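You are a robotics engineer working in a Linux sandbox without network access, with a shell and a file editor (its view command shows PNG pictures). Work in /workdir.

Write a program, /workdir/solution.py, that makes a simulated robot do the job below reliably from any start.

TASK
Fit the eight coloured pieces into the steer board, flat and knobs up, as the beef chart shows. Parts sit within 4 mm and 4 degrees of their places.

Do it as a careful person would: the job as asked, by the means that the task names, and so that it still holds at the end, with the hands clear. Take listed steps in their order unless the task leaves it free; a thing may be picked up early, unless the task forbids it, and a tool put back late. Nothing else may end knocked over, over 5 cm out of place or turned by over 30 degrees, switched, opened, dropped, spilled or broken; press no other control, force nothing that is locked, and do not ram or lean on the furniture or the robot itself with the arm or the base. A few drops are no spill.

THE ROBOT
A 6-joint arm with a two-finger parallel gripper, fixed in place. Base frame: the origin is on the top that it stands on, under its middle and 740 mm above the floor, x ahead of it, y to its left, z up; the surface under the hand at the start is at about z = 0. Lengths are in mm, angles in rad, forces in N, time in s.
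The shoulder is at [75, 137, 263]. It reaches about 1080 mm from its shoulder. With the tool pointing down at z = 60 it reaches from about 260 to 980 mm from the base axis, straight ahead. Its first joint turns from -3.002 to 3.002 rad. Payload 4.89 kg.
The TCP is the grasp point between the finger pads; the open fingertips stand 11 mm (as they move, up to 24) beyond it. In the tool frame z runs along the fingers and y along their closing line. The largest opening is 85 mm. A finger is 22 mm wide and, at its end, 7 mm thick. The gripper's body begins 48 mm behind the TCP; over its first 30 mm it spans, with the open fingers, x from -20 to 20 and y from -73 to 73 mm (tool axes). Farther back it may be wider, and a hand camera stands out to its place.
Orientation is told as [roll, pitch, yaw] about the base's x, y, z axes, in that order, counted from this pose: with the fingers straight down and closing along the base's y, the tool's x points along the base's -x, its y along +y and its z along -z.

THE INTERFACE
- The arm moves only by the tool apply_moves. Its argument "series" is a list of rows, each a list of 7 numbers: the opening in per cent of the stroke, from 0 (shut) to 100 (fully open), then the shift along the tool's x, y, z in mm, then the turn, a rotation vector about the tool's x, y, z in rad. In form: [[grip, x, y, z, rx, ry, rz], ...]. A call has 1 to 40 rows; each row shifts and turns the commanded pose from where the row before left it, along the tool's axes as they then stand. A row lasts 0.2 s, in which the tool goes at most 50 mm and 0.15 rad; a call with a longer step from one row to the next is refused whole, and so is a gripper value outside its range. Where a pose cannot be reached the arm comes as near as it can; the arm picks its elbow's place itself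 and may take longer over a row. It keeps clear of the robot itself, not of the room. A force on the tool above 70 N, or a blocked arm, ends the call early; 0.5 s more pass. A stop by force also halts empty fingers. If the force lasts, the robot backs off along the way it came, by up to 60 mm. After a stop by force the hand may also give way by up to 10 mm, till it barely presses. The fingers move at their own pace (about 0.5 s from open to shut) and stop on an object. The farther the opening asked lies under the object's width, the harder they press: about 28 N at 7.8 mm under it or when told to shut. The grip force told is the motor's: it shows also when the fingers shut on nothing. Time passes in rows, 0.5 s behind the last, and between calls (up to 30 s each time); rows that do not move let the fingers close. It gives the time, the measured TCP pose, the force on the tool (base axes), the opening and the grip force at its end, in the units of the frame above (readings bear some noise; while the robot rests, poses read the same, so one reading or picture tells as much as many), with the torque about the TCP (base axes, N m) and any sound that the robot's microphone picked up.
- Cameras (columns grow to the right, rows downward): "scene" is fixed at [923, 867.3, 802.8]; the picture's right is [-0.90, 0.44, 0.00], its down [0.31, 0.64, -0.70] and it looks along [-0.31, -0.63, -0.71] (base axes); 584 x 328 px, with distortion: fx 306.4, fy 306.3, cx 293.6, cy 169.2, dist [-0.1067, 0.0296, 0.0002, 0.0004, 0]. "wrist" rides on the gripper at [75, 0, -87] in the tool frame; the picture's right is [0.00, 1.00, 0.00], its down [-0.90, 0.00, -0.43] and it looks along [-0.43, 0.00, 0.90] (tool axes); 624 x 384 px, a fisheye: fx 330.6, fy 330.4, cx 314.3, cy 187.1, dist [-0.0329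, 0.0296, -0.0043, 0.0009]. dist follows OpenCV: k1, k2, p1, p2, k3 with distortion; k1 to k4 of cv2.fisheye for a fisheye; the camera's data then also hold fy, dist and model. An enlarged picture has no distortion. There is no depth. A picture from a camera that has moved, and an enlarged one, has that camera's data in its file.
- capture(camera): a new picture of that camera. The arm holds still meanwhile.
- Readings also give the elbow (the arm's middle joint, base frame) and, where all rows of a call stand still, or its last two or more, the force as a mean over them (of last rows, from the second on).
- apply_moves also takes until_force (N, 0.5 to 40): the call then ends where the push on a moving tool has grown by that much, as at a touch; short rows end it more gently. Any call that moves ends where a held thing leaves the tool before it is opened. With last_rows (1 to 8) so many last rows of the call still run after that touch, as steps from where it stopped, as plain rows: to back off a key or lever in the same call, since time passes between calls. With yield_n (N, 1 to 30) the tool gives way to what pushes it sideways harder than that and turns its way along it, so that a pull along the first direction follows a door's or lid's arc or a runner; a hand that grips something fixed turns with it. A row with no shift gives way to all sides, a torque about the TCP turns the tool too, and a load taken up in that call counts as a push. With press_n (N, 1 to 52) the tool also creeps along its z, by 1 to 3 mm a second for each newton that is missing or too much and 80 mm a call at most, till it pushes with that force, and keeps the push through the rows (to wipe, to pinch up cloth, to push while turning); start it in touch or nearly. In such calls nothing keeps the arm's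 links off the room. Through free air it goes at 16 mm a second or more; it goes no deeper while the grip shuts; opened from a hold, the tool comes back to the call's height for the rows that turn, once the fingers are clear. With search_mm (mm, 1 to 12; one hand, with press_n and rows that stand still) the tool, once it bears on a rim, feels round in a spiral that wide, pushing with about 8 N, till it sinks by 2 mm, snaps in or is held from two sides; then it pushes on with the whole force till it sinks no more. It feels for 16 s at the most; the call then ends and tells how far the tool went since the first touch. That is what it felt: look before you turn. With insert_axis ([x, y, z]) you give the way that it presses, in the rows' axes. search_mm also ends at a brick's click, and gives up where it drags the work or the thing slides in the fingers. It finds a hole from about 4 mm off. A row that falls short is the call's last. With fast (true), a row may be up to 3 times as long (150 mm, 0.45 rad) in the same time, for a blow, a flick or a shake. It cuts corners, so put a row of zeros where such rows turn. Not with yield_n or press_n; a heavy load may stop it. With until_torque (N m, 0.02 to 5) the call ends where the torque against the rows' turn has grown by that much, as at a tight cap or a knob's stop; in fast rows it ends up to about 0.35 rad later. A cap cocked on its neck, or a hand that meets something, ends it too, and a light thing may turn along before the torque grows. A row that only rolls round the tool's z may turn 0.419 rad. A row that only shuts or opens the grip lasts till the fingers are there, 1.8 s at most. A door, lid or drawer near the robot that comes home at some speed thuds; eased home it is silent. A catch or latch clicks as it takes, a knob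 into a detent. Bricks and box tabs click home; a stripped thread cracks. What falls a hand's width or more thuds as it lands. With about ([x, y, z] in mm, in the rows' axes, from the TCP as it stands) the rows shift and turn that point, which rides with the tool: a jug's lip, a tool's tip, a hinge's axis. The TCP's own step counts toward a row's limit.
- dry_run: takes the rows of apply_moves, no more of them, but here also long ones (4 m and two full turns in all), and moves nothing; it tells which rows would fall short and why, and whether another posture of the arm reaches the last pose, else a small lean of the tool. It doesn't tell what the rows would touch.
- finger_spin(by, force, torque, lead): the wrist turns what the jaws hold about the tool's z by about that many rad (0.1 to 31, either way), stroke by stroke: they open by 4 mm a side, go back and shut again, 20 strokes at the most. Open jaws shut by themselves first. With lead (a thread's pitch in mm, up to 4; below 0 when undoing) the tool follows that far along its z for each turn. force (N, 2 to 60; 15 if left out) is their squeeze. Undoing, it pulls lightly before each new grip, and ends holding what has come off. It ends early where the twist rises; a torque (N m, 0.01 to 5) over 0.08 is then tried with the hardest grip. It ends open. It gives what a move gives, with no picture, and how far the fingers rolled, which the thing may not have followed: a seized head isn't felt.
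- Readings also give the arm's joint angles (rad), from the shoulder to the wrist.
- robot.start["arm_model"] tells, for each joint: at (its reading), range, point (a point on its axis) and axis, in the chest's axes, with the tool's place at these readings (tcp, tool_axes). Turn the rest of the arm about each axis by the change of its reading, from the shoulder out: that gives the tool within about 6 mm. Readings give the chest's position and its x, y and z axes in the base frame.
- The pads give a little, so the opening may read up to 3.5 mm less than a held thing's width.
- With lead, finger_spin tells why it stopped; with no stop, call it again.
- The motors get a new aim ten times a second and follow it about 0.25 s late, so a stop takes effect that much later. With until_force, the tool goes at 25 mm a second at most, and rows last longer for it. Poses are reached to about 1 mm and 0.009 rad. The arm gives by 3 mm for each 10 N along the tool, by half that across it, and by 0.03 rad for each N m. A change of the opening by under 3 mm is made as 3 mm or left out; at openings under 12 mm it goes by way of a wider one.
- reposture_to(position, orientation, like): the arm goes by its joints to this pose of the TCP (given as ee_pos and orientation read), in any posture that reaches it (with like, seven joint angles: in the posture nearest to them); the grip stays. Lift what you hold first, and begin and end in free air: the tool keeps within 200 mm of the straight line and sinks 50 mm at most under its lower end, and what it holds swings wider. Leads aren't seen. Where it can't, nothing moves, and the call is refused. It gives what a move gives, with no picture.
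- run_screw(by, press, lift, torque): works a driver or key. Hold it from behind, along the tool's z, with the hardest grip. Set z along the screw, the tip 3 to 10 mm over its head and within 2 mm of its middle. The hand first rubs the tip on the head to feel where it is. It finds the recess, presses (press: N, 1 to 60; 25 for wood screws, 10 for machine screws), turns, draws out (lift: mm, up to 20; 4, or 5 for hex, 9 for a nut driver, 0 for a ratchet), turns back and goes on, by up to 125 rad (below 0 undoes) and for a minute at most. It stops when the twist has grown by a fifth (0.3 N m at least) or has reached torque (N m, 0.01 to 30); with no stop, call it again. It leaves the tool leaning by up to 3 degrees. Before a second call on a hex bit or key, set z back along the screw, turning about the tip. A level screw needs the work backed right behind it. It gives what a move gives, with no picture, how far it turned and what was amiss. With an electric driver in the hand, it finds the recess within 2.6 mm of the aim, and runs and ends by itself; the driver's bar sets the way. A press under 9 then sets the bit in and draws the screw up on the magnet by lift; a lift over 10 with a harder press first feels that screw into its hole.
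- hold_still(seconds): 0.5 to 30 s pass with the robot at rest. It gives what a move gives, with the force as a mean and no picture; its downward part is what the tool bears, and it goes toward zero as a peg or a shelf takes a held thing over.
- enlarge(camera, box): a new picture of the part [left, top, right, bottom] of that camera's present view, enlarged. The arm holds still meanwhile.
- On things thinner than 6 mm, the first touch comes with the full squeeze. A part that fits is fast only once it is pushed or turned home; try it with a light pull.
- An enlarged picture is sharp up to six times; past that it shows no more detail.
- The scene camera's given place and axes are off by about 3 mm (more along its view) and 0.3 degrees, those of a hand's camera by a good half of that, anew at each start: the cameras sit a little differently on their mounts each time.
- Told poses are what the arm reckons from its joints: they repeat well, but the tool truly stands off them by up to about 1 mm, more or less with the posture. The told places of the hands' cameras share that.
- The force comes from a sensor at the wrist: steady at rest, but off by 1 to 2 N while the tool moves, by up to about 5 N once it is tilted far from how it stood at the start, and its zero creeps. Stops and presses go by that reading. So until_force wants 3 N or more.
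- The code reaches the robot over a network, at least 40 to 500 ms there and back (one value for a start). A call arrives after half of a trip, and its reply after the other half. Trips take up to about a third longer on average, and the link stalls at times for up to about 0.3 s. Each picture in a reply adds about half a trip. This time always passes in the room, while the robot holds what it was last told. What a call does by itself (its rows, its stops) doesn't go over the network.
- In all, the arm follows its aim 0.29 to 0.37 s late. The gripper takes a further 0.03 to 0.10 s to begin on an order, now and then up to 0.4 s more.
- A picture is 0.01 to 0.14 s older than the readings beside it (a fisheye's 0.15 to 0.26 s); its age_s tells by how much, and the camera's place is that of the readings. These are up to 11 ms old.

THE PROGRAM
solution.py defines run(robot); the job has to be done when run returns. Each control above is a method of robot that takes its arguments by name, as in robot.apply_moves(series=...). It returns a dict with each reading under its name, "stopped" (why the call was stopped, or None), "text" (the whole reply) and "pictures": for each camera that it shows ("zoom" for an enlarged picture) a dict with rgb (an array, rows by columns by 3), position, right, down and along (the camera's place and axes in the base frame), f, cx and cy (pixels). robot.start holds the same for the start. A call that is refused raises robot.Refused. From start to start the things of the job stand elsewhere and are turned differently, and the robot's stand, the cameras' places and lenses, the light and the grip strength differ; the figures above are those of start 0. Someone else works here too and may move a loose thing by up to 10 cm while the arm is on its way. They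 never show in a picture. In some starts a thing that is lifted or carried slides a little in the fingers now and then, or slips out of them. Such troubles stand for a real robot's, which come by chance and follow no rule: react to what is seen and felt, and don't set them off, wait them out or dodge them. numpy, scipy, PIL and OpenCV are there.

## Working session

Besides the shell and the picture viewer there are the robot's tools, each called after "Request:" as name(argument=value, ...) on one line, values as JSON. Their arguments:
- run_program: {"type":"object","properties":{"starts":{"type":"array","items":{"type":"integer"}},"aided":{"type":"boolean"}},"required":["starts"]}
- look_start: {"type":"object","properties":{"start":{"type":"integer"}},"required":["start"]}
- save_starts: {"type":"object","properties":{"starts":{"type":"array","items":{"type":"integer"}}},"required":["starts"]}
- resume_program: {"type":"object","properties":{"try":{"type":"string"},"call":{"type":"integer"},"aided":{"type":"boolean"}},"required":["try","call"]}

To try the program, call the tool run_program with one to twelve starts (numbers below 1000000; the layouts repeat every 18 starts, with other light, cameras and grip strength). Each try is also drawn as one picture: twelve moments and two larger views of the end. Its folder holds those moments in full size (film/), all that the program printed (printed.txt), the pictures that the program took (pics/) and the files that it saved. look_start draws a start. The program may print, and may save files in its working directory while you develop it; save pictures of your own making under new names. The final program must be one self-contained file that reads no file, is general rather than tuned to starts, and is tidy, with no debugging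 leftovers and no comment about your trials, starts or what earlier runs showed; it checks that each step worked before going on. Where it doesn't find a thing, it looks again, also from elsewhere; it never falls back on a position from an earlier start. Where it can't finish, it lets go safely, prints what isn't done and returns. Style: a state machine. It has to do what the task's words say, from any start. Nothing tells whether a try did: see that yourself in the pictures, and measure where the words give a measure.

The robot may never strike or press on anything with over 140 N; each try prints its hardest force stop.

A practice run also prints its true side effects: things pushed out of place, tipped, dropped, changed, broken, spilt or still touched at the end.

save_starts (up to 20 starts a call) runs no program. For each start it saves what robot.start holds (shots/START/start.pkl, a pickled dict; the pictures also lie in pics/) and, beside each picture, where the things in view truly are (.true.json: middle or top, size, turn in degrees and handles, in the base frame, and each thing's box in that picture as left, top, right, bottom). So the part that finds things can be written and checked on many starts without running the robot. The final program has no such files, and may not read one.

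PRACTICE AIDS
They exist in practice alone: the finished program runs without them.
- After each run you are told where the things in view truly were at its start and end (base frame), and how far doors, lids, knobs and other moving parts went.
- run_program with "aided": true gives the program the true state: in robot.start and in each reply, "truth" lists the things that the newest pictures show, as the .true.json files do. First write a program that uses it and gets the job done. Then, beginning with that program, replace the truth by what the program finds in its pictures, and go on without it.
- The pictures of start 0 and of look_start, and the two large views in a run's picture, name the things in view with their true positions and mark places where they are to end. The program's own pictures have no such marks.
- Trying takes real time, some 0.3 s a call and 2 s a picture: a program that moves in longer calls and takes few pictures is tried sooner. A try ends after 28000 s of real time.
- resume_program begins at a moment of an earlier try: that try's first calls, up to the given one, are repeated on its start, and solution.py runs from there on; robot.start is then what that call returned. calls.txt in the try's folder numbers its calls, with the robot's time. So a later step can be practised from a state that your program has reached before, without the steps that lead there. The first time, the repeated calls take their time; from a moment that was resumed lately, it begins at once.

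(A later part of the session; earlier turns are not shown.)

```bash
cd /workdir/dev; cat p2*.py
```

```text
# --------------------------------------------------------------------------- pictures

# Hue (degrees) and saturation ranges, once the camera's colour cast is taken out.
COLOURS = dict(chuck=(-3, 14, 0.42, 1), rib=(14, 29, 0.45, 1), loin=(39, 62, 0.40, 1), sirloin=(85, 145, 0.22, 1),
               plate=(160, 194, 0.27, 1), round=(209, 235, 0.36, 1), flank=(255, 305, 0.19, 1),
               brisket=(-40, -1, 0.17, 0.50), wood=(27, 40, 0.21, 0.50))
# The upper outline of a finger in the hand camera's picture: x/z at shut jaws, its growth per mm of
# opening, and y/z.
FINGER_SKYLINE = np.array([(0.0, 0.0040, 0.07), (0.075, 0.0042, 0.07), (0.115, 0.0044, 0.12), (0.135, 0.0050, 0.25),
                           (0.20, 0.0056, 0.31), (0.42, 0.0052, 0.31), (0.70, 0.0050, 0.50), (2.0, 0.0, 0.9)])


def colour_cast(rgb):
    """The colour of the grey things in a picture."""
    pixels = rgb[::3, ::3].reshape(-1, 3).astype(float)
    pixels = pixels[(pixels.max(1) > 60) & (pixels.max(1) < 245)]
    tints = pixels / pixels.mean(1, keepdims=True)
    grey = tints[np.ptp(tints, axis=1) < 0.27]
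    return np.clip(np.median(grey, 0), 0.92, 1.08) if len(grey) > 200 else np.ones(3)


def past_fingers(slopes, opening):
    """Whether the hand camera's rays (x/z and y/z) pass the fingers."""
    x, y = np.abs(slopes[..., 0]), slopes[..., 1]
    across = FINGER_SKYLINE[:, 0] + FINGER_SKYLINE[:, 1] * opening
    return ((x < across[0] - 0.022) & (y < 0.6)) | (y < np.interp(x, across, FINGER_SKYLINE[:, 2]) - 0.02)


class View:
    """A picture with its camera. For the hand camera, opening tells where the fingers hide the view."""

    def __init__(self, picture, cast, opening=None):
        self.rgb = (picture["rgb"] / cast).astype(np.float32)
        self.size = np.array(self.rgb.shape[1::-1])
        self.origin = np.array(picture["position"], float)
        self.axes = Rotation.from_matrix([picture[k] for k in ("right", "down", "along")]).as_matrix()
        self.pose = make_pose(self.origin, self.axes.T)
        self.focal = np.array([picture["f"], picture.get("fy", picture["f"])])
        self.centre = np.array([picture["cx"], picture["cy"]])
        self.model, self.dist = picture.get("model"), picture.get("dist")
        self.opening = opening
        self.hsv = cv2.cvtColor(cv2.GaussianBlur(self.rgb, (0, 0), 0.6) / 255, cv2.COLOR_RGB2HSV)
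        self.masks = {}

    def bend(self, r):
        """The lens's distortion, as a factor on the distance r from the picture's centre."""
        k = self.dist
        if self.model == "fisheye":
            t = np.arctan(r) + 1e-9
            return t * (1 + k[0] * t**2 + k[1] * t**4 + k[2] * t**6 + k[3] * t**8) / (r + 1e-9)
        if self.model == "radial":
            r = np.minimum(r, 2.0)
            return 1 + k[0] * r**2 + k[1] * r**4 + k[4] * r**6
        return np.ones_like(r)

    def slopes(self, points):
        local = (points - self.origin) @ self.axes.T
        return local[..., :2] / np.maximum(local[..., 2:], 1e-3)

    def project(self, points):
        xy = self.slopes(points)
        return self.centre + self.focal * xy * self.bend(np.linalg.norm(xy, axis=-1, keepdims=True))

    def ground(self, pixels, z):
        """The points at height z that these pixels show."""
        bent = (np.asarray(pixels, float) - self.centre) / self.focal
        xy = bent
        for _ in range(12 if self.model else 0):
            xy = bent / self.bend(np.linalg.norm(xy, axis=-1, keepdims=True))
        rays = at_height(xy, 1) @ self.axes
        return self.origin + rays * (z - self.origin[2]) / np.minimum(rays[..., 2:], -1e-3)

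    def sees(self, points):
        """Whether points are in the picture and not behind the fingers."""
        pixels = self.project(points)
        seen = ((pixels > 2) & (pixels < self.size - 3)).all(-1)
        return seen if self.opening is None else seen & past_fingers(self.slopes(points), self.opening)

    def mask(self, colour):
        if colour not in self.masks:
            hue, saturation, value = np.moveaxis(self.hsv, -1, 0)
            low, high, least, most = COLOURS[colour]
            self.masks[colour] = (((hue - low) % 360 < high - low) & (saturation > least) & (saturation <= most)
                                  & (value > 0.16))
        return self.masks[colour]

    def pick(self, image, points):
        """The values of an image at the pixels that show these points."""
        pixels = np.clip(np.round(self.project(points)), 0, self.size - 1).astype(int)
        return image[pixels[..., 1], pixels[..., 0]]

    def share(self, colour, points):
        """The share of the points that is seen to have this colour."""
        return (self.pick(self.mask(colour), points) & self.sees(points)).mean(-1)

    def blobs(self, colour):
        """The patches of a colour, as arrays of pixels."""
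        count, labels, stats, _ = cv2.connectedComponentsWithStats(self.mask(colour).astype(np.uint8))
        largest = 1 + np.argsort(-stats[1:, cv2.CC_STAT_AREA])[:12]
        return [np.argwhere(labels == i)[:, ::-1] for i in largest if stats[i, cv2.CC_STAT_AREA] >= 8]


# --------------------------------------------------------------------------- fitting models to edges

STEP = 0.5                  # pixels between the samples across an edge
# Kinds of edges: a top against the background, a top against its own side, the foot of a side, a knob's rim.
TOP, CREASE, FOOT, KNOB = range(4)
LEEWAY = np.array([1.0, 3.0, 1.0, 1.0])     # pixels; gloss shifts the look of a crease


def interpolate(image, pixels):
    return ndimage.map_coordinates(image, [pixels[..., 1], pixels[..., 0]], order=1, mode="nearest")


def along_profiles(values, by):
    """For each sample of each profile, the value that lies so many samples farther out."""
    return values[:, np.clip(np.arange(values.shape[1]) + by, 0, values.shape[1] - 1)]


class PrintModel:
    """The dark steer on the board's top; hidden(points) tells which points other things cover."""

    def __init__(self, hidden=None):
        self.hidden = hidden

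    def edges(self, view, pose):
        points, normals = at_height(PRINT_EDGE, BOARD_TOP), at_height(PRINT_NORMAL, 0)
        free = np.ones(len(points), bool)
        if self.hidden is not None:
            free = ~(self.hidden(apply(pose, points)) | self.hidden(apply(pose, points + normals)))
        return points[free], normals[free], np.full(free.sum(), TOP)

    def scores(self, probe):
        """How much each sample looks like a step from dark to wood or paper, from 0 to 1."""
        rise = ndimage.gaussian_filter1d(np.sqrt(probe.profiles.mean(-1)), 2.0, axis=1, order=1).clip(0)
        outer = along_profiles(probe.profiles, 4)
        return rise / (rise + 0.3) * (outer[..., 0] > outer[..., 2])


class ChartModel(PrintModel):
    def edges(self, view, pose):
        points, normals = PRINT_EDGE[:OUTER_EDGES], PRINT_NORMAL[:OUTER_EDGES]
        return on_chart(points), on_chart(points + normals) - on_chart(points), np.full(OUTER_EDGES, TOP)


def rounded_edge(eye, edge, normals, bottom, top, radius):
    """Where an upright side with rounded edges shows against the background, and whether it faces the eye."""
    sight = eye - at_height(edge, top)
    lean = np.arctan2((sight * normals).sum(1), sight[:, 2])
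    out, up = radius * (np.cos(lean) - 1), radius * (1 - np.abs(np.sin(lean)))
    return at_height(edge, np.where(lean > 0, bottom + up, top - up)) + out[:, None] * normals, lean > 0


class PieceModel:
    """A piece's outline and the far rim of its knob; of a sunk piece, only the edges of its top."""

    ROUND = turn(2, np.radians(np.arange(0, 360, 5)))[:, :, 0]

    def __init__(self, shape, sunk=False):
        self.shape, self.sunk = shape, sunk

    def edges(self, view, pose):
        eye = apply(inverse(pose), view.origin)
        edge, normals = self.shape.edge, at_height(self.shape.normal, 0)
        points, near = rounded_edge(eye, edge, normals, 0, THICKNESS, EDGE_RADIUS)
        creases = at_height(edge, THICKNESS - 0.6 * EDGE_RADIUS)
        if self.sunk:
            points, kinds = np.where(near[:, None], creases, points), np.where(near, CREASE, TOP)
        else:
            kinds = np.r_[np.where(near, FOOT, TOP), np.full(near.sum(), CREASE)]
            points, normals = np.r_[points, creases[near]], np.r_[normals, normals[near]]
        free = ~hidden_by_knob(eye, points)
        rim, _ = rounded_edge(eye, KNOB_RADIUS * self.ROUND[:, :2], self.ROUND, THICKNESS, KNOB_TOP, KNOB_ROUNDING)
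        far = self.ROUND[:, :2] @ unit(eye[:2]) < -0.6
        return (np.r_[points[free], rim[far]], np.r_[normals[free], self.ROUND[far]],
                np.r_[kinds[free], np.full(far.sum(), KNOB)])

    def scores(self, probe):
        """How much each sample looks like an edge of its kind, from 0 to 1."""
        change = np.linalg.norm(ndimage.gaussian_filter1d(np.sqrt(probe.profiles), 2.0, axis=1, order=1), axis=-1)
        view, mask = probe.view, probe.view.mask(self.shape.name).astype(np.float32)
        tops = view.project(apply(probe.pose, at_height(probe.points[:, :2], THICKNESS)))
        to_top = ((tops - probe.pixels) * probe.across).sum(1) * (probe.kinds == FOOT) - 5 * STEP
        on_top = probe.samples + (to_top[:, None] * probe.across)[:, None]
        inside, outside = interpolate(mask, on_top), interpolate(mask, probe.samples + 5 * STEP * probe.across[:, None])
        lit = along_profiles(probe.profiles.max(-1), -4) > 0.3 * 255 * interpolate(view.hsv[..., 2], on_top)
        kinds = probe.kinds[:, None]
        fitting = np.where(kinds == KNOB, 1 - inside, inside * lit * np.where(kinds == CREASE, 1, 1 - 0.7 * outside))
        return change / (change + 0.25) * fitting


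def hidden_by_knob(eye, points):
    """Whether a piece's knob stands between the eye and points; all in the piece's frame."""
    heights = np.linspace(THICKNESS, KNOB_TOP, 5)[:, None, None]
    passes = points + (eye - points) * (heights - points[:, 2:]) / (eye[2] - points[:, 2:])
    return (np.linalg.norm(passes[..., :2], axis=-1) < KNOB_RADIUS + 1.5).any(0)


def hidden_by(view, pieces):
    """A test for points that these pieces (shape, pose, height of the lowest part that shows) cover in a view."""
    cover = np.zeros(view.rgb.shape[:2], np.uint8)
    knob = rectangle(-KNOB_RADIUS, -KNOB_RADIUS, KNOB_RADIUS, KNOB_RADIUS)
    for shape, pose, lowest in pieces:
        body = grown(shape.outline, 0.7)
        for solid in (np.r_[at_height(body, lowest), at_height(body, THICKNESS)],
                      np.r_[at_height(knob, THICKNESS), at_height(knob, KNOB_TOP)]):
            pixels = np.clip(view.project(apply(pose, solid)), -1e4, 1e4).round().astype(np.int32)
            cv2.fillConvexPoly(cover, cv2.convexHull(pixels), 1)
    return lambda points: view.pick(cover, points) > 0


class Probe:
    """Colour profiles across a model's edges, where a pose puts them in a picture; reach is in mm."""

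    def __init__(self, view, model, pose, reach):
        points, normals, kinds = model.edges(view, pose)
        seen = view.sees(apply(pose, points + normals)) & view.sees(apply(pose, points - normals))
        self.view, self.pose, self.points, self.kinds, normals = view, pose, points[seen], kinds[seen], normals[seen]
        self.blind = len(self.points) < 12
        if self.blind:
            return
        self.pixels = view.project(apply(pose, self.points))
        outward = view.project(apply(pose, self.points + normals)) - self.pixels
        along = unit(view.project(apply(pose, self.points + np.cross(UP, normals))) - self.pixels)
        self.across = unit(outward - along * (outward * along).sum(1, keepdims=True))
        self.reach = max(reach * np.median((outward * self.across).sum(1)), 2.0)
        self.middle = int(self.reach / STEP) + 7
        self.offsets = np.arange(-self.middle, self.middle + 1) * STEP
        self.samples = self.pixels[:, None] + self.offsets[:, None] * self.across[:, None]
        self.profiles = np.stack([interpolate(view.rgb[..., c], self.samples) for c in range(3)], -1)
        self.scores = model.scores(self)

    def shifts(self, pose):
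        """How many pixels outward the edge points lie with another pose."""
        return ((self.view.project(apply(pose, self.points)) - self.pixels) * self.across).sum(1)

    def slopes(self, start, moved):
        """How the shifts change with each of the six ways to move."""
        small = np.array([1e-2] * 3 + [1e-4] * 3)
        shifts = self.shifts(nudged(start, moved))
        return np.stack([self.shifts(nudged(start, moved + d)) - shifts for d in np.diag(small)], 1) / small

    def edges(self):
        """How many pixels outward the best edge lies on each profile, and whether it is one."""
        nearness = np.where(np.abs(self.offsets) <= self.reach, 1 - 0.3 * (self.offsets / self.reach)**2, 0)
        index = np.argmax(self.scores * nearness, 1)
        index = np.clip(index, 5, len(self.offsets) - 6)
        window = np.take_along_axis(self.profiles, (index[:, None] + np.arange(-5, 6))[..., None], 1)
        inner = window[:, :2].mean(1)
        step = window[:, -2:].mean(1) - inner
        blend = ((window[:, 2:-2] - inner[:, None]) * step[:, None]).sum(-1) / ((step**2).sum(-1)[:, None] + 1e-6)
        place = index + 3.5 - np.clip(blend, 0, 1).sum(1)
        return (place - self.middle) * STEP, self.scores[np.arange(len(index)), index] > 0.22


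def nudged(pose, moved):
    """A pose, shifted along and turned about its own axes."""
    return pose @ make_pose(moved[:3], Rotation.from_rotvec(moved[3:]).as_matrix())


class Fit:
    """A fitted pose, with the share and number of the visible edge points that agree with it."""

    def __init__(self, pose, share=0.0, count=0, support=0.0):
        self.pose, self.share, self.count, self.support = pose, share, count, support


def vote(view, model, pose, sigma, reach):
    """Of many small moves of a pose, the one that puts the most of the model's edges on the picture's."""
    probe = Probe(view, model, pose, reach)
    if probe.blind:
        return np.zeros(6)
    random = np.random.default_rng(0)
    slopes = probe.slopes(pose, np.zeros(6)) / STEP
    rows = np.arange(len(slopes))
    tries = random.normal(size=(2500, 6)) * sigma * random.uniform(0.2, 1.3, (2500, 1))
    for blur in np.geomspace(max(probe.reach / STEP / 4, 2.5), 1.2, 5):
        wide = ndimage.grey_dilation(probe.scores, size=(1, 2 * int(blur / 2) + 1))
        wide = ndimage.gaussian_filter1d(wide, blur / 2, axis=1)
        wide[:, [0, -1]] = 0
        columns = np.clip(np.round(probe.middle + tries @ slopes.T), 0, 2 * probe.middle).astype(int)
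        totals = wide[rows, columns].mean(1) - 0.006 * ((tries / sigma)**2).sum(1)
        best = tries[np.argsort(-totals)[:60]]
        spread = np.linalg.cholesky(np.linalg.inv(slopes.T @ slopes / len(rows) * 6 / blur**2 + np.diag(6 / sigma**2)))
        tries = np.r_[best, np.repeat(best, 25, 0) + random.normal(size=(1500, 6)) @ spread.T]
    return best[0]


def fit_edges(view, model, start, sigma, reaches, search=0.0):
    """Moves a pose till the model's edges lie on the picture's.

    sigma says how far the pose may be off along and about its own axes. Edges are first voted on within
    the distance search, if that is given, and then looked for within each of the reaches in turn (mm).
    """
    sigma = np.asarray(sigma, float)
    moved = vote(view, model, start, sigma, search) if search else np.zeros(6)
    for reach in reaches:
        probe = Probe(view, model, nudged(start, moved), reach)
        if probe.blind:
            return Fit(nudged(start, moved))
        found, good = probe.edges()
        slopes = probe.slopes(start, moved)
        leeway = LEEWAY[probe.kinds]
        for tolerance in np.maximum(probe.reach * np.array([0.6, 0.3, 0.2, 0.15]), 0.4):
            miss = probe.shifts(nudged(start, moved)) - found
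            weight = good / (1 + (miss / (tolerance * leeway))**2)**2 / (3 * tolerance * leeway**1.5)**2
            normal = slopes.T @ (weight[:, None] * slopes) + np.diag(sigma**-2)
            moved = moved - np.linalg.solve(normal, slopes.T @ (weight * miss) + moved / sigma**2)
    miss = (probe.shifts(nudged(start, moved)) - found) / leeway
    agree = good & (np.abs(miss) < 1.0)
    global LAST; LAST = (probe, miss * leeway, good)  # DEBUG
    return Fit(nudged(start, moved), agree.mean(), agree.sum(), (good * np.exp(-(miss / 0.7)**2)).sum())


# --------------------------------------------------------------------------- finding things

REACH = 1180.0      # nothing of the job lies farther from the base


def best_turns(guesses, count):
    """Of (score, pose) pairs that go once round the circle, the poses at the highest peaks."""
    scores = np.array([score for score, _ in guesses])
    peaks = np.flatnonzero((scores >= np.roll(scores, 1)) & (scores >= np.roll(scores, -1)))
    return [guesses[i][1] for i in peaks[np.argsort(-scores[peaks])[:count]]]


def board_template(step):
    """What the board looks like from above: +1 on wood, below 0 on the print and round the board."""
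    half = int(250 / step)
    grid = np.stack(np.meshgrid(*[np.arange(-half, half + 1) * step] * 2), -1)
    depth = depth_in(BOARD_OUTLINE, grid)
    template = np.where(depth > 0, 1.0, np.where(depth > -22, -1.5, 0.0))
    for part in [HEAD, TAIL] + LEGS:
        template[depth_in(part, grid) > 0] = -4
    template[depth_in(RIM, grid) > 0] = 0
    return template.astype(np.float32)


def find_board(view, on_table):
    """Looks for the board wherever a picture shows the table; gives the best fit, or None."""
    step = 5.0
    axis = np.arange(-REACH, REACH, step)
    grid = at_height(np.stack(np.meshgrid(axis, axis), -1), BOARD_TOP)
    wood = view.pick(view.mask("wood") & (view.hsv[..., 2] > 0.4), grid)
    plan = (np.where(wood, 1.0, -0.6) * view.sees(grid)).astype(np.float32)
    wood = cv2.blur((plan > 0).astype(np.float32), (21, 21)) > 0.45
    wood &= (np.linalg.norm(grid[..., :2], axis=-1) < REACH - 150) & on_table(grid)
    if not wood.any():
        return None
    template = board_template(step)
    half = len(template) // 2
    low, high = np.argwhere(wood).min(0) - 30, np.argwhere(wood).max(0) + 31
    low, high = np.maximum(low, 0), np.minimum(high, len(axis))
    plan = np.pad(plan, half)[low[0]:high[0] + 2 * half, low[1]:high[1] + 2 * half]
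    guesses = []
    for degrees in range(0, 360, 4):
        turned = cv2.warpAffine(template, cv2.getRotationMatrix2D((half, half), -degrees, 1), template.shape)
        _, score, _, (column, row) = cv2.minMaxLoc(cv2.matchTemplate(plan, turned, cv2.TM_CCORR))
        guesses.append((score, flat_pose(axis[low[1] + column], axis[low[0] + row], 0, np.radians(degrees))))
    fits = [fit_edges(view, PrintModel(), pose, [6, 6, 1, 0.003, 0.003, 0.03], [3, 2], search=14)
            for pose in best_turns(guesses, 3)]
    return max(fits, key=lambda fit: fit.count)


def measure_board(view, guess, pieces):
    """The board's pose as this view has it, or None. The pieces that hide some of it are given in its frame."""
    fit = Fit(guess)
    for sigma, search in (([3, 3, 1.5, 0.003, 0.003, 0.01], 9), ([1, 1, 1, 0.003, 0.003, 0.005], 0)):
        hidden = hidden_by(view, [(shape, fit.pose @ pose, lowest) for shape, pose, lowest in pieces])
        fit = fit_edges(view, PrintModel(hidden), fit.pose, sigma, [2, 1], search)
    return fit if fit.share > 0.6 and fit.count > 80 else None


CHART_CUTS = {name: on_chart(grid_in(shape.cut, 11, 3)) for name, shape in SHAPES.items()}


def cuts_shown(view, turns, places):
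    """For many turns and places of the chart: how many of its cuts show in their colours."""
    return sum(view.share(name, points @ turns.transpose(0, 2, 1) + places[:, None])
               for name, points in CHART_CUTS.items())


def chart_evidence(view, chart):
    return cuts_shown(view, chart[None, :3, :3], chart[None, :3, 3])[0]


def find_chart(view):
    """Looks for the chart by its coloured cuts, each of which has to show at its place in the drawing."""
    yaws = np.radians(np.arange(0, 360, 3))
    turns = turn(2, yaws)
    best, pose = 0, None
    for name, points in CHART_CUTS.items():
        middle = points.mean(0)
        for blob in view.blobs(name)[:3]:
            places = view.ground(blob.mean(0), middle[2]) - turns @ middle
            score = cuts_shown(view, turns, places)
            if score.max() > best:
                best, pose = score.max(), flat_pose(*places[score.argmax()], yaws[score.argmax()])
    if best < 2.2:
        return None
    fit = fit_edges(view, ChartModel(), pose, [15, 15, 1, 0.003, 0.003, 0.06], [6, 3], search=25)
    return levelled(fit.pose, 0) if fit.count > 60 else None


def behind_chart(view, chart, points):
    """Whether the chart's face, or its margin, lies between the camera and points."""
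    eye, local = apply(inverse(chart), view.origin), apply(inverse(chart), points)
    normal = np.array([0, -np.sin(CHART_SLOPE), np.cos(CHART_SLOPE)])
    foot = np.array([0, -CHART_HALF_DEPTH, 0])
    t = ((foot - eye) @ normal) / ((local - eye) @ normal)
    hit = eye + t[..., None] * (local - eye)
    return (t > 0) & (np.abs(hit[..., 0]) < CHART_HALF_WIDTH) & (hit[..., 2] > 30) & (hit[..., 2] < CHART_HEIGHT)


def spot_piece(view, shape, chart):
    """Places where a patch of a piece's colour and size shows, likeliest first."""
    spots = []
    for blob in view.blobs(shape.name):
        place = view.ground(blob.mean(0), THICKNESS / 2)
        if np.linalg.norm(place[:2]) > REACH or (chart is not None and behind_chart(view, chart, place)):
            continue
        corners = view.ground(blob.mean(0) + np.array([(0, 0), (1, 0), (0, 1)]), THICKNESS / 2)
        size = len(blob) * abs(np.cross(corners[1] - corners[0], corners[2] - corners[0])[2]) / shape.area
        extent = np.linalg.norm(view.ground(blob, THICKNESS / 2) - place, axis=1).max()
        if 0.12 < size < 2.2 and extent < shape.radius + 35:
            spots.append((abs(np.log(size)), place))
    return [place for _, place in sorted(spots, key=lambda spot: spot[0])]


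def markings(view, shape, pose):
    """How well a piece's knob and label show where a pose puts them, from 0 to 1."""
    knob, label = apply(pose, shape.knob), apply(pose, shape.label)
    face = np.median(view.pick(view.hsv[..., 1], apply(pose, shape.face)))
    lettered = ((view.pick(view.hsv[..., 1], label) < 0.6 * face) & view.sees(label)).mean()
    return 0.5 * (1 - view.share(shape.name, knob)) + 0.5 * min(lettered / 0.15, 1)


def match_outline(view, shape, pixels, place, sigma):
    """For each way that a piece may be turned: how well its outline can be made to match a patch, and its pose."""
    ways = turn(2, np.radians(np.arange(0, 360, 10)))[:, :2, 0]
    extents = (cv2.convexHull(pixels.astype(np.int32))[:, 0] @ ways.T).max(0) + 0.5
    yaws = np.radians(np.arange(0, 360, 10))
    noise = 0.02 * (extents + np.roll(extents, 18)).mean()
    sigma = np.array([50, 50, sigma[2], sigma[3], sigma[4], 0.15])

    def poses(moved):
        result = np.tile(np.eye(4), (len(yaws), 1, 1))
        result[:, :3, :3] = turn(2, yaws + moved[:, 5]) @ turn(1, moved[:, 4]) @ turn(0, moved[:, 3])
        result[:, :3, 3] = place + moved[:, :3]
        return result

    def gaps(moved):
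        frames = poses(moved)
        corners = shape.corners @ frames[:, :3, :3].transpose(0, 2, 1) + frames[:, None, :3, 3]
        return np.c_[((view.project(corners) @ ways.T).max(1) - extents) / noise, moved / sigma]

    moved = np.zeros((len(yaws), 6))
    for _ in range(8):
        gap = gaps(moved)
        slopes = np.stack([gaps(moved + d) - gap for d in np.diag(sigma * 1e-3)], -1) / (sigma * 1e-3)
        moved -= 0.8 * (np.linalg.pinv(slopes) @ gap[..., None])[..., 0]
    return list(zip(-(gaps(moved)**2).sum(1), poses(moved)))


def measure_loose(view, shape, place):
    """The pose of a piece near a place, flat on the table or lying anyhow on things; None if it isn't there."""
    patches = [blob for blob in view.blobs(shape.name)
               if np.linalg.norm(view.ground(blob.mean(0), place[2]) - place) < shape.radius]
    if not patches:
        return None
    pixels = np.concatenate([blob for blob in patches if len(blob) > 0.1 * len(patches[0])])
    best, pose = 0, None
    for z, sigma, bonus in ((0, [2, 2, 2, 0.005, 0.005, 0.05], 0.05), (18, [3, 3, 12, 0.2, 0.2, 0.06], 0)):
        start = view.ground(pixels.mean(0), z + THICKNESS) - THICKNESS * UP
        for guess in best_turns(match_outline(view, shape, pixels, start, sigma), 4):
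            fit = fit_edges(view, PieceModel(shape), guess, sigma, [2, 1.5, 1], search=8)
            score = fit.share + markings(view, shape, fit.pose) + bonus
            if fit.share > 0.6 and fit.count > 0.3 * len(shape.edge) and fit.pose[2, 3] > -8 and score > best:
                best, pose = score, fit.pose
        if best > 1.9:
            break
    if pose is not None: print("   loose", shape.name, round(best, 2), pose[:3, 3].round(1), np.degrees(tilt_of(pose)).round(1))  # DEBUG
    return pose


def measure_held(view, shape, expected):
    """The pose of the piece in the fingers, where it may have turned, sunk or tipped; None if it doesn't show."""
    model, sigma = PieceModel(shape), [4, 4, 4, 0.12, 0.12, 0.1]
    firm = fit_edges(view, model, expected, [2, 2, 0.2, 0.002, 0.002, 0.03], [1.5, 1], search=7)
    free = fit_edges(view, model, expected, sigma, [2, 1.5], search=16)
    free = max((fit_edges(view, model, start, sigma, [2, 1.5, 1, 1], search)
                for start, search in ((firm.pose, 0), (free.pose, 0), (free.pose, 5))), key=lambda fit: fit.support)
    print("   held", *[f"{f.share:.2f}/{f.support:.0f} {(inverse(expected) @ f.pose)[:3, 3].round(1)} {np.degrees(rotation_between(expected, f.pose)).round(1)}" for f in (firm, free)])  # DEBUG
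    fit = free if free.support > 1.12 * firm.support else firm
    return fit.pose if fit.share > 0.7 else None


def still_held(view, shape, pose):
    """Whether the piece in the fingers shows just where it did."""
    kept = fit_edges(view, PieceModel(shape), pose, [0.05] * 3 + [0.0005] * 3, [1])
    free = fit_edges(view, PieceModel(shape), pose, [1] * 3 + [0.03] * 3, [2, 1])
    print("   kept", round(kept.share, 2), round(kept.support / max(free.support, 1), 2))  # DEBUG
    return kept.share > 0.7 and kept.support > 0.8 * free.support


def measure_seated(view, shape, board, guess):
    """The pose, in the board's frame, of a piece that lies down in the recess near a guess; else None."""
    pose = board @ guess
    if view.share(shape.name, apply(pose, shape.face)) < 0.35:
        return None
    model = PieceModel(shape, sunk=True)
    flat = fit_edges(view, model, pose, [2, 2, 0.1, 0.001, 0.001, 0.03], [1.5, 1], search=6)
    free = fit_edges(view, model, flat.pose, [2, 2, 5, 0.05, 0.05, 0.03], [2, 1.5, 1])
    raised = apply(inverse(board) @ free.pose, shape.corners)[:, 2].max() - RECESS_FLOOR - THICKNESS
    print("   seated", shape.name, round(flat.share, 2), flat.count, round(free.share, 2), round(raised, 1), (inverse(shape.seat) @ inverse(board) @ flat.pose)[:2, 3].round(2), round(np.degrees(yaw_of(inverse(board) @ flat.pose)), 2))  # DEBUG
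    if flat.share < 0.5 or (raised > 6 and free.count > flat.count):
        return None
    return levelled(inverse(board) @ flat.pose, RECESS_FLOOR)
```

```bash
cd /workdir/dev; cat p3*.py p4*.py
```

```text
# --------------------------------------------------------------------------- the arm and what it must miss

AXIS_X, SHOULDER_Z, UPPER_ARM, FOREARM, WRIST_SIDE, WRIST_LINK, TOOL_LENGTH = 60, 263, 425, 392, 134, 100, 242
JOINT_RANGE = np.array([(-2.9, 2.9), (-1.6, 1.93), (0.09, 2.82), (-1.1, 4.7), (0.3, 2.85), (-3.0, 3.0)])
STAND = np.array([(-135, -222, -50), (150, 127, 101)], float)     # the plate under the robot
MAST = np.array([-83.0, -183.0])
FINGERTIP = 23.5        # from the TCP to the tips of nearly shut fingers
CLUTTER = 34.0          # loose pieces reach up to here

# Balls (x, y, z, radius) that cover the hand, in the tool's frame.
HAND_BALLS = np.array([(0, 0, z, 43) for z in (-262, -225, -190, -155, -125)] + [
    (0, 0, -92, 40), (84, 0, -105, 31), (55, 0, -118, 20), (0, 40, -62, 26), (0, -40, -62, 26), (0, 0, -62, 26),
    (0, 38, -32, 21), (0, -38, -32, 21)], float)
FINGER_BALLS = np.array([(0, y, z, 14) for y in (-21, 21) for z in (-6, 13)], float)


def tool_pose(position, yaw, tilt):
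    return make_pose(position, turn(2, yaw) @ turn(1, tilt) @ DOWN)


def solve_arm(poses):
    """Joint angles for tool poses (n x 4 x 4), whether they exist, and balls that cover the arm."""
    wrist = poses[:, :3, 3] - TOOL_LENGTH * poses[:, :3, 2] - (AXIS_X, 0, SHOULDER_Z)
    span = np.maximum(np.hypot(wrist[:, 0], wrist[:, 1]), WRIST_SIDE + 1e-3)
    swing = np.arctan2(wrist[:, 1], wrist[:, 0]) - np.arcsin(WRIST_SIDE / span)
    m = turn(2, -swing) @ poses[:, :3, :3] @ DOWN
    pitch, side, roll = np.arctan2(m[:, 0, 2], m[:, 2, 2]), np.arcsin(-m[:, 1, 2]), np.arctan2(m[:, 1, 0], m[:, 1, 1])
    out = np.sqrt(span**2 - WRIST_SIDE**2) - WRIST_LINK * np.cos(pitch)
    up = wrist[:, 2] + WRIST_LINK * np.sin(pitch)
    elbow = np.arccos(np.clip((out**2 + up**2 - UPPER_ARM**2 - FOREARM**2) / (2 * UPPER_ARM * FOREARM), -1, 1))
    lift = np.arctan2(out, up) - np.arctan2(FOREARM * np.sin(elbow), UPPER_ARM + FOREARM * np.cos(elbow))
    joints = np.c_[swing, lift, elbow, lift + elbow - pitch, np.pi / 2 - side, -roll]
    valid = ((joints > JOINT_RANGE[:, 0]) & (joints < JOINT_RANGE[:, 1])).all(1) & (span > WRIST_SIDE + 15)

    def link(angle):
        return np.c_[np.sin(angle), np.zeros_like(angle), np.cos(angle)]

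    upper, fore, aside = UPPER_ARM * link(lift), FOREARM * link(lift + elbow), np.array([0, 1.0, 0])
    balls = [(upper * t + 138 * aside, 57) for t in np.linspace(0, 1, 8)]
    balls += [(upper + y * aside, 58) for y in (10, 75)]
    balls += [(upper + fore * t + 7 * aside, 42) for t in np.linspace(0.15, 0.9, 8)]
    balls += [(upper + fore + y * aside, 43) for y in (-12, 36, 85, 134)]
    balls += [(upper + fore + WRIST_SIDE * aside + 50 * link(pitch + np.pi / 2), 43)]
    centres = np.stack([c for c, _ in balls], 1) @ turn(2, swing).transpose(0, 2, 1) + (AXIS_X, 0, SHOULDER_Z)
    return joints, valid, centres, np.array([r for _, r in balls], float)


def carried_balls(shape, in_hand):
    """Balls that cover a held piece, in the tool's frame."""
    points = apply(in_hand, at_height(outline_points(grown(shape.outline, -6), 25)[0], THICKNESS / 2))
    return np.c_[points, np.full(len(points), 10.0)]


class Room:
    """What the arm has to keep clear of: the chart, the wall behind it, the table's clutter, and itself."""

    def __init__(self):
        self.chart = None

    def clearance(self, poses, load=np.zeros((0, 4))):
        """For each tool pose: the least gap to the chart and wall, and the least gap to all else."""
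        joints, valid, arm, arm_radii = solve_arm(poses)
        local = np.r_[HAND_BALLS, FINGER_BALLS, load]
        hand = local[:, :3] @ poses[:, :3, :3].transpose(0, 2, 1) + poses[:, None, :3, 3]
        balls, radii = np.concatenate([arm, hand], 1), np.r_[arm_radii, local[:, 3]]
        solid = len(arm_radii) + len(HAND_BALLS)
        outer, outer_radii = balls[:, 14:], radii[14:]
        beyond = np.maximum(STAND[0] - outer, outer - STAND[1])
        column = np.hypot(np.hypot(outer[..., 0] - AXIS_X, outer[..., 1]), np.maximum(outer[..., 2] - SHOULDER_Z, 0))
        to_upper_arm = np.linalg.norm(balls[:, 20:, None] - arm[:, None, :7], axis=-1).min(-1) - arm_radii[0]
        to_forearm = np.linalg.norm(hand[:, 5:, None] - arm[:, None, 10:19], axis=-1).min(-1) - arm_radii[10]
        rest = np.min([
            (balls[:, :solid, 2] - radii[:solid]).min(1) - CLUTTER + 12,
            (np.linalg.norm(np.maximum(beyond, 0), axis=-1) + np.minimum(beyond.max(-1), 0) - outer_radii).min(1),
            (column - 65 - outer_radii).min(1),
            (np.linalg.norm(balls[..., :2] - MAST, axis=-1) - 28 - radii)[:, 3:].min(1),
            (to_upper_arm - radii[20:]).min(1),
            (to_forearm - local[5:, 3]).min(1)], 0)
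        return self.chart_gap(balls, radii), np.where(valid, rest, -1e3), joints

    def on_table(self, points):
        """Whether points lie in the part of the room where the job's things can be."""
        x, y, _ = np.moveaxis(apply(inverse(self.chart), points), -1, 0)
        return (np.abs(x) < 750) & (y > -800) & (y < 150)

    def chart_gap(self, balls, radii):
        if self.chart is None:
            above, within = balls[..., 2] - CHART_HEIGHT, 700 - np.linalg.norm(balls[..., :2], axis=-1)
            return (np.minimum(above, within) - radii)[:, 10:].min(1)
        x, y, z = np.moveaxis(apply(inverse(self.chart), balls), -1, 0)
        face = z * np.cos(CHART_SLOPE) - (y + CHART_HALF_DEPTH) * np.sin(CHART_SLOPE)
        section = np.maximum(face, z - CHART_HEIGHT)
        end = np.abs(x) - CHART_HALF_WIDTH
        chart = np.hypot(np.maximum(section, 0), np.maximum(end, 0)) + np.minimum(np.maximum(section, end), 0)
        wall = 150 - 0.08 * np.abs(x) - y
        wall[:, :10] += 60
        return (np.minimum(chart, wall) - radii).min(1)


def to_polar(pose):
    """A tool pose as bearing, range, height, yaw, tilt and lean; the yaw is wound as the wrist is."""
    x, y, z = pose[:3, 3] - (AXIS_X, 0, 0)
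    yaw, tilt, lean = Rotation.from_matrix(pose[:3, :3] @ DOWN).as_euler("ZYX")
    joints = solve_arm(pose[None])[0][0]
    wound = joints[0] - joints[5]
    return np.array([np.arctan2(y, x), np.hypot(x, y), z, wound + wrap(yaw - wound), tilt, lean])


def from_polar(polar):
    bearing, distance, z, yaw, tilt, lean = polar.reshape(-1, 6).T
    poses = np.tile(np.eye(4), (len(z), 1, 1))
    poses[:, :3, 3] = np.c_[AXIS_X + distance * np.cos(bearing), distance * np.sin(bearing), z]
    poses[:, :3, :3] = turn(2, yaw) @ turn(1, tilt) @ turn(0, lean) @ DOWN
    return poses


def polar_length(a, b):
    """About how far the hand travels between polar poses, with turns counted as lengths."""
    scale = np.ones(np.broadcast(a, b).shape) * (1, 1, 1, 150, 330, 330)
    scale[..., 0] = np.maximum(a[..., 1], b[..., 1])
    return np.linalg.norm((b - a) * scale, axis=-1)


class Router:
    """Finds clear ways for the hand, no lower than their lower end."""

    def __init__(self, room):
        self.room = room
        self.random = np.random.default_rng(0)

    def clear(self, a, b, load, margins, samples):
        """For pairs of polar poses: whether the way between them keeps the margins."""
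        a, b = np.broadcast_arrays(np.atleast_2d(a), np.atleast_2d(b))
        steps = a[:, None] + np.linspace(0, 1, samples)[:, None] * (b - a)[:, None]
        chart, rest, joints = self.room.clearance(from_polar(steps), load)
        jumps = np.abs(np.diff(joints[:, 5].reshape(len(a), samples))).max(1) > 2
        return ((chart >= margins[0]) & (rest >= margins[1])).reshape(len(a), samples).all(1) & ~jumps

    def routes(self, start, goal, load):
        """Yields lists of polar poses that lead from start to goal, short ones first."""
        a, b = to_polar(start), to_polar(goal)
        chart, rest, _ = self.room.clearance(np.array([start, goal]), load)
        for wanted in (35, 18):
            margins = min(wanted, chart.min() - 3), min(wanted / 2, rest.min() - 3)
            if self.clear(a, b, load, margins, 60)[0]:
                yield [a, b]
            for way in self.detours(a, b, load, margins):
                if self.clear(way[:-1], way[1:], load, margins, 60).all():
                    yield way

    def detours(self, a, b, load, margins):
        count, floor = 240, min(a[2], b[2])
        spread = self.random.uniform(0.1, 1, (count, 1)) * (0.5, 220, 200, 1.3, 0 if len(load) else 0.4, 0)
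        vias = a + self.random.uniform(0, 1, (count, 6)) * (b - a) + self.random.normal(size=(count, 6)) * spread
        vias[:, 2] = floor + np.abs(vias[:, 2] - floor) * self.random.integers(0, 2, count)
        vias = vias[self.clear(vias, vias, load, margins, 2)]
        if not len(vias):
            return
        cost = polar_length(a, vias) + polar_length(vias, b) + (vias[:, 2] - floor) * (4 if len(load) else 0)
        vias = vias[np.argsort(cost)]
        first, last = self.clear(a, vias, load, margins, 14), self.clear(vias, b, load, margins, 14)
        for via in vias[first & last][:4]:
            yield [a, via, b]
        pairs = np.array([(u, v) for u in vias[first][:12] for v in vias[last][:12]])
        if len(pairs):
            for u, v in pairs[self.clear(pairs[:, 0], pairs[:, 1], load, margins, 14)][:3]:
                yield [a, u, v, b]


# --------------------------------------------------------------------------- grips

CARRY = 66.0            # height of a carried piece's underside: over the fitted ones' knobs, even if it sinks
STAND_OFF = 70.0        # the hand looks at a piece from this far back along its fingers
REGRIP_COST = 6.0       # how awkward it is to set a piece down on the way and take it anew


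def knob_grip(yaw, tilt, shallow):
    """A tool pose in a piece's frame: pads on the knob's head, fingertips just over the piece's face.

    A shallow grip takes the knob with the very tips, which reaches a little farther.
    """
    contact, lowest = 27.5, THICKNESS + 2.5
    across = -2.0 if shallow else 4.0 * tilt
    depth = 6.0 if shallow else (contact - lowest - (11 - abs(across)) * abs(np.sin(tilt))) / np.cos(tilt)
    pose = tool_pose([0, 0, contact], yaw, tilt)
    return shifted(pose, pose[:3, :3] @ [across, 0, depth - FINGERTIP])


GRIP_KINDS = np.array([(np.radians(yaw), np.radians(tilt), shallow)
                       for shallow, step, tilts in ((0, 5, (-30, -20, -10, 0, 10, 20, 28, 35, 42, 48, 54)),
                                                    (1, 3, (42, 45, 48)))
                       for tilt in tilts for yaw in range(0, 360, step)])
GRIPS = np.array([knob_grip(*kind) for kind in GRIP_KINDS])
GRIP_PENALTY = (GRIP_KINDS[:, 1] / 0.45)**2 + 2 * GRIP_KINDS[:, 2]
FITTING_GRIPS = (GRIP_KINDS[:, 1] > -0.2) & (GRIP_KINDS[:, 1] < 0.5)       # upright enough to fit a piece with


def moved_by(tools, up=0.0, back=0.0):
    """Tool poses, raised and drawn back along their fingers."""
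    tools = np.array(tools)
    tools[..., :3, 3] += up * UP - np.asarray(back)[..., None] * tools[..., :3, 2]
    return tools


def pick_up_poses(tools, z):
    """The poses of taking a piece from height z: stand-off, grip, lifted clear, at carrying height."""
    back = max(CARRY - z - 16, 10) / np.maximum(-tools[..., 2, 2], 0.5)
    return [moved_by(tools, back=STAND_OFF), tools, moved_by(tools, up=16), moved_by(tools, 16, back)]


def put_down_poses(tools, z):
    """The poses of setting a piece down at height z: at carrying height, down, stand-off."""
    return [moved_by(tools, up=CARRY - z), tools, moved_by(tools, back=STAND_OFF)]


def awkwardness(room, stages, load=np.zeros((0, 4))):
    """For many choices of a few tool poses each: how awkward they are; infinite where they can't be had."""
    chart, rest, joints = (np.array(r) for r in zip(*(room.clearance(tools, load) for tools in stages)))
    chart, rest = chart.min(0), rest.min(0)
    spin, elbow = np.abs(joints[..., 5]).max(0), joints[..., 2]
    cost = (np.maximum(45 - chart, 0) / 15)**2 + (np.maximum(35 - rest, 0) / 15)**2
    cost += (np.maximum(spin - 2.5, 0) / 0.4)**2 + (np.maximum(0.5 - elbow.min(0), 0) / 0.25)**2
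    cost += (np.maximum(elbow.max(0) - 2.6, 0) / 0.15)**2 + 0.1 * spin
    wound = np.ptp(joints[..., 5], axis=0) > 2
    return np.where((chart > 8) & (rest > 3) & ~wound, cost, np.inf)


def grip_costs(room, pose, seat):
    """How awkward it is to get a piece from this pose to its seat, with each of the GRIPS."""
    pick = awkwardness(room, pick_up_poses(pose @ GRIPS, pose[2, 3])) + GRIP_PENALTY
    place = np.where(FITTING_GRIPS, awkwardness(room, put_down_poses(seat @ GRIPS, RECESS_FLOOR)), np.inf)
    return pick + np.minimum(place, REGRIP_COST)


# --------------------------------------------------------------------------- viewpoints

CAMERA = make_pose([75, 0, -87], np.array([(0, -0.903, -0.43), (1, 0, 0), (0, -0.43, 0.903)]))   # in the tool's frame
VIEW_TURNS = np.array([tool_pose([0, 0, 0], yaw, tilt) for tilt in np.radians([-25, -10, 0, 12, 25, 38, 50])
                       for yaw in np.radians(np.arange(0, 360, 10))])


def viewpoints(room, points, distances, start, facing=UP):
    """Tool poses from which the hand camera sees these points past the fingers; the best first."""
    sight = VIEW_TURNS[:, :3, :3] @ CAMERA[:3, :3] @ unit(np.array([0, -0.2, 1]))
    tools = np.tile(VIEW_TURNS, (len(distances), 1, 1))
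    sight, distance = np.tile(sight, (len(distances), 1)), np.repeat(distances, len(VIEW_TURNS))
    eyes = points.mean(0) - distance[:, None] * sight
    tools[:, :3, 3] = eyes - tools[:, :3, :3] @ CAMERA[:3, 3]
    local = (points - eyes[:, None]) @ (tools @ CAMERA)[:, :3, :3]
    slopes = local[..., :2] / local[..., 2:]
    seen = (past_fingers(slopes, 36) & (np.abs(slopes) < (0.62, 0.55)).all(-1)).mean(1)
    chart, rest, joints = room.clearance(tools)
    rays = eyes[:, None] + np.linspace(0, 0.8, 16)[:, None] * (distance[:, None] * sight)[:, None]
    blocked = ((rays > STAND[0]) & (rays < STAND[1])).all(-1).any(1)
    if room.chart is not None:
        blocked |= room.chart_gap(rays, np.zeros(16)) < 0
    way = np.abs(joints - solve_arm(start[None])[0]).sum(1)
    cost = 30 * (1 - seen) + 12 * (1 + sight @ facing) + distance / 100 + 0.4 * way + np.maximum(60 - chart, 0) / 20
    good = np.flatnonzero((chart > 30) & (rest > 15) & (tools[:, 2, 3] > 100) & ~blocked)
    return tools[good[np.argsort(cost[good])]]


# --------------------------------------------------------------------------- driving the robot

AJAR, RELEASE, SHUT = 42, 32, 0     # openings, in per cent
NO_LOAD = np.zeros((0, 4))
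CLOSE_UP = (134, 0, 494, 290)       # the part of the hand camera's picture that lies ahead of the fingers


class Setback(Exception):
    """A step didn't work; the job takes stock and goes on."""


def rows_along(start, poses, grip):
    """Rows that lead through poses. The robot rounds them, so each makes up for the rounding of the last."""
    rows = []
    for pose in poses:
        row = np.r_[np.round((inverse(start) @ pose)[:3, 3], 1), np.round(rotation_between(start, pose), 3)]
        rows.append([grip, *row.tolist()])
        start = nudged(start, row)
    return rows


def straight(start, goal, step):
    """Poses on the straight way to a goal, at most step apart."""
    spin = rotation_between(start, goal)
    shift = goal[:3, 3] - start[:3, 3]
    count = int(max(np.linalg.norm(shift) / step, np.linalg.norm(spin) / (0.003 * step))) + 1
    return [make_pose(start[:3, 3] + t * shift, start[:3, :3] @ Rotation.from_rotvec(t * spin).as_matrix())
            for t in np.arange(1, count + 1) / count]


def sampled(way, step):
    """Poses along a route, about step apart, slower at both ends."""
    way = np.array(way)
    marks = np.r_[0, np.cumsum(polar_length(way[:-1], way[1:]) + 1e-6)]
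    count = int(marks[-1] / step) + 3
    strides = np.minimum(np.minimum(np.arange(count) + 1, count - np.arange(count)), 3)
    at = np.cumsum(strides) / strides.sum() * marks[-1]
    return list(from_polar(np.stack([np.interp(at, marks, column) for column in way.T], 1)))


class Arm:
    """The robot's controls, in poses."""

    def __init__(self, robot, room):
        self.robot, self.room, self.router = robot, room, Router(room)
        self.reading = robot.start
        self.grip = AJAR
        self.load = NO_LOAD
        self.casts = {name: colour_cast(picture["rgb"]) for name, picture in robot.start["pictures"].items()}

    @property
    def pose(self):
        rotation = Rotation.from_euler("xyz", self.reading["orientation"]).as_matrix() @ DOWN
        return make_pose(self.reading["ee_pos"], rotation)

    @property
    def holds_knob(self):
        return self.grip == SHUT and 11 < self.reading["width"] < 19

    def send(self, poses, **options):
        """Moves through poses; tells why the move was stopped, if it was."""
        legs = zip([self.pose] + poses[:-1], poses)
        rows = rows_along(self.pose, [pose for a, b in legs for pose in straight(a, b, 47)], self.grip)
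        for first in range(0, len(rows), 40):
            self.reading = self.robot.apply_moves(series=rows[first:first + 40], **options)
            if self.reading["stopped"]:
                return self.reading["stopped"]
        return None

    def follow(self, poses):
        """Moves through poses in free air and comes to rest at the last."""
        stopped = self.send(poses + poses[-1:] * 2)
        if stopped or np.linalg.norm(self.pose[:3, 3] - poses[-1][:3, 3]) > 6:
            raise Setback(f"a move ended early ({stopped or 'out of reach'})")

    def move(self, *goals):
        legs = zip((self.pose,) + goals[:-1], goals)
        self.follow([pose for a, b in legs for pose in straight(a, b, 20)])

    def feel(self, goal, force, step):
        """Moves gently toward a goal; tells whether the move was stopped on the way."""
        return self.send(straight(self.pose, goal, step), until_force=force) is not None

    def adjust(self, goal, radius, tolerance):
        """A small, exact move. The arm leaves out tiny steps, so it goes by way of a larger one."""
        detour = shifted(goal, 4 * UP) @ flat_pose(0, 0, 0, 0.035)
        for attempt in range(5):
            self.follow(straight(self.pose, detour, 20) + [goal])
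            if apart(levelled(self.pose @ inverse(goal) @ flat_pose(*goal[:3, 3]), 0),
                     flat_pose(*goal[:2, 3], 0), radius) < tolerance + 0.05 * attempt:
                return

    def set_grip(self, grip):
        self.grip = grip
        self.send([self.pose])
        self.send([self.pose])

    def accepts(self, poses):
        """Whether the robot itself finds a list of poses in reach."""
        kept = poses[::-1][::len(poses) // 40 + 1][::-1]
        try:
            return "fall short" not in self.robot.dry_run(series=rows_along(self.pose, kept, self.grip))["text"]
        except self.robot.Refused:
            return False

    def travel(self, goal, then=()):
        """Goes to a goal by a clear way, if there is one and the poses that follow are in reach too."""
        for _, way in zip(range(3), self.router.routes(self.pose, goal, self.load)):
            poses = sampled(way, 30 if len(self.load) else 42)
            if self.accepts(poses[::2] + [goal] + list(then)):
                self.follow(poses)
                return True
        return False

    def face(self, points, distances, facing=UP):
        """Takes the hand to where its camera sees these points; tells whether it could."""
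        return any(self.travel(goal) for goal in viewpoints(self.room, points, distances, self.pose, facing)[:24:4])

    def view(self, camera, picture):
        self.last = picture  # DEBUG
        return View(picture, self.casts[camera], self.reading["width"] if camera == "wrist" else None)

    def capture(self, camera):
        reply = self.robot.capture(camera=camera)
        self.truth = reply.get("truth")  # DEBUG
        return self.view(camera, reply["pictures"][camera])

    def enlarge(self, camera, box):
        reply = self.robot.enlarge(camera=camera, box=[int(round(v)) for v in box])
        self.truth = reply.get("truth")  # DEBUG
        return self.view(camera, reply["pictures"]["zoom"])

    def close_up(self):
        return self.enlarge("wrist", CLOSE_UP)
```

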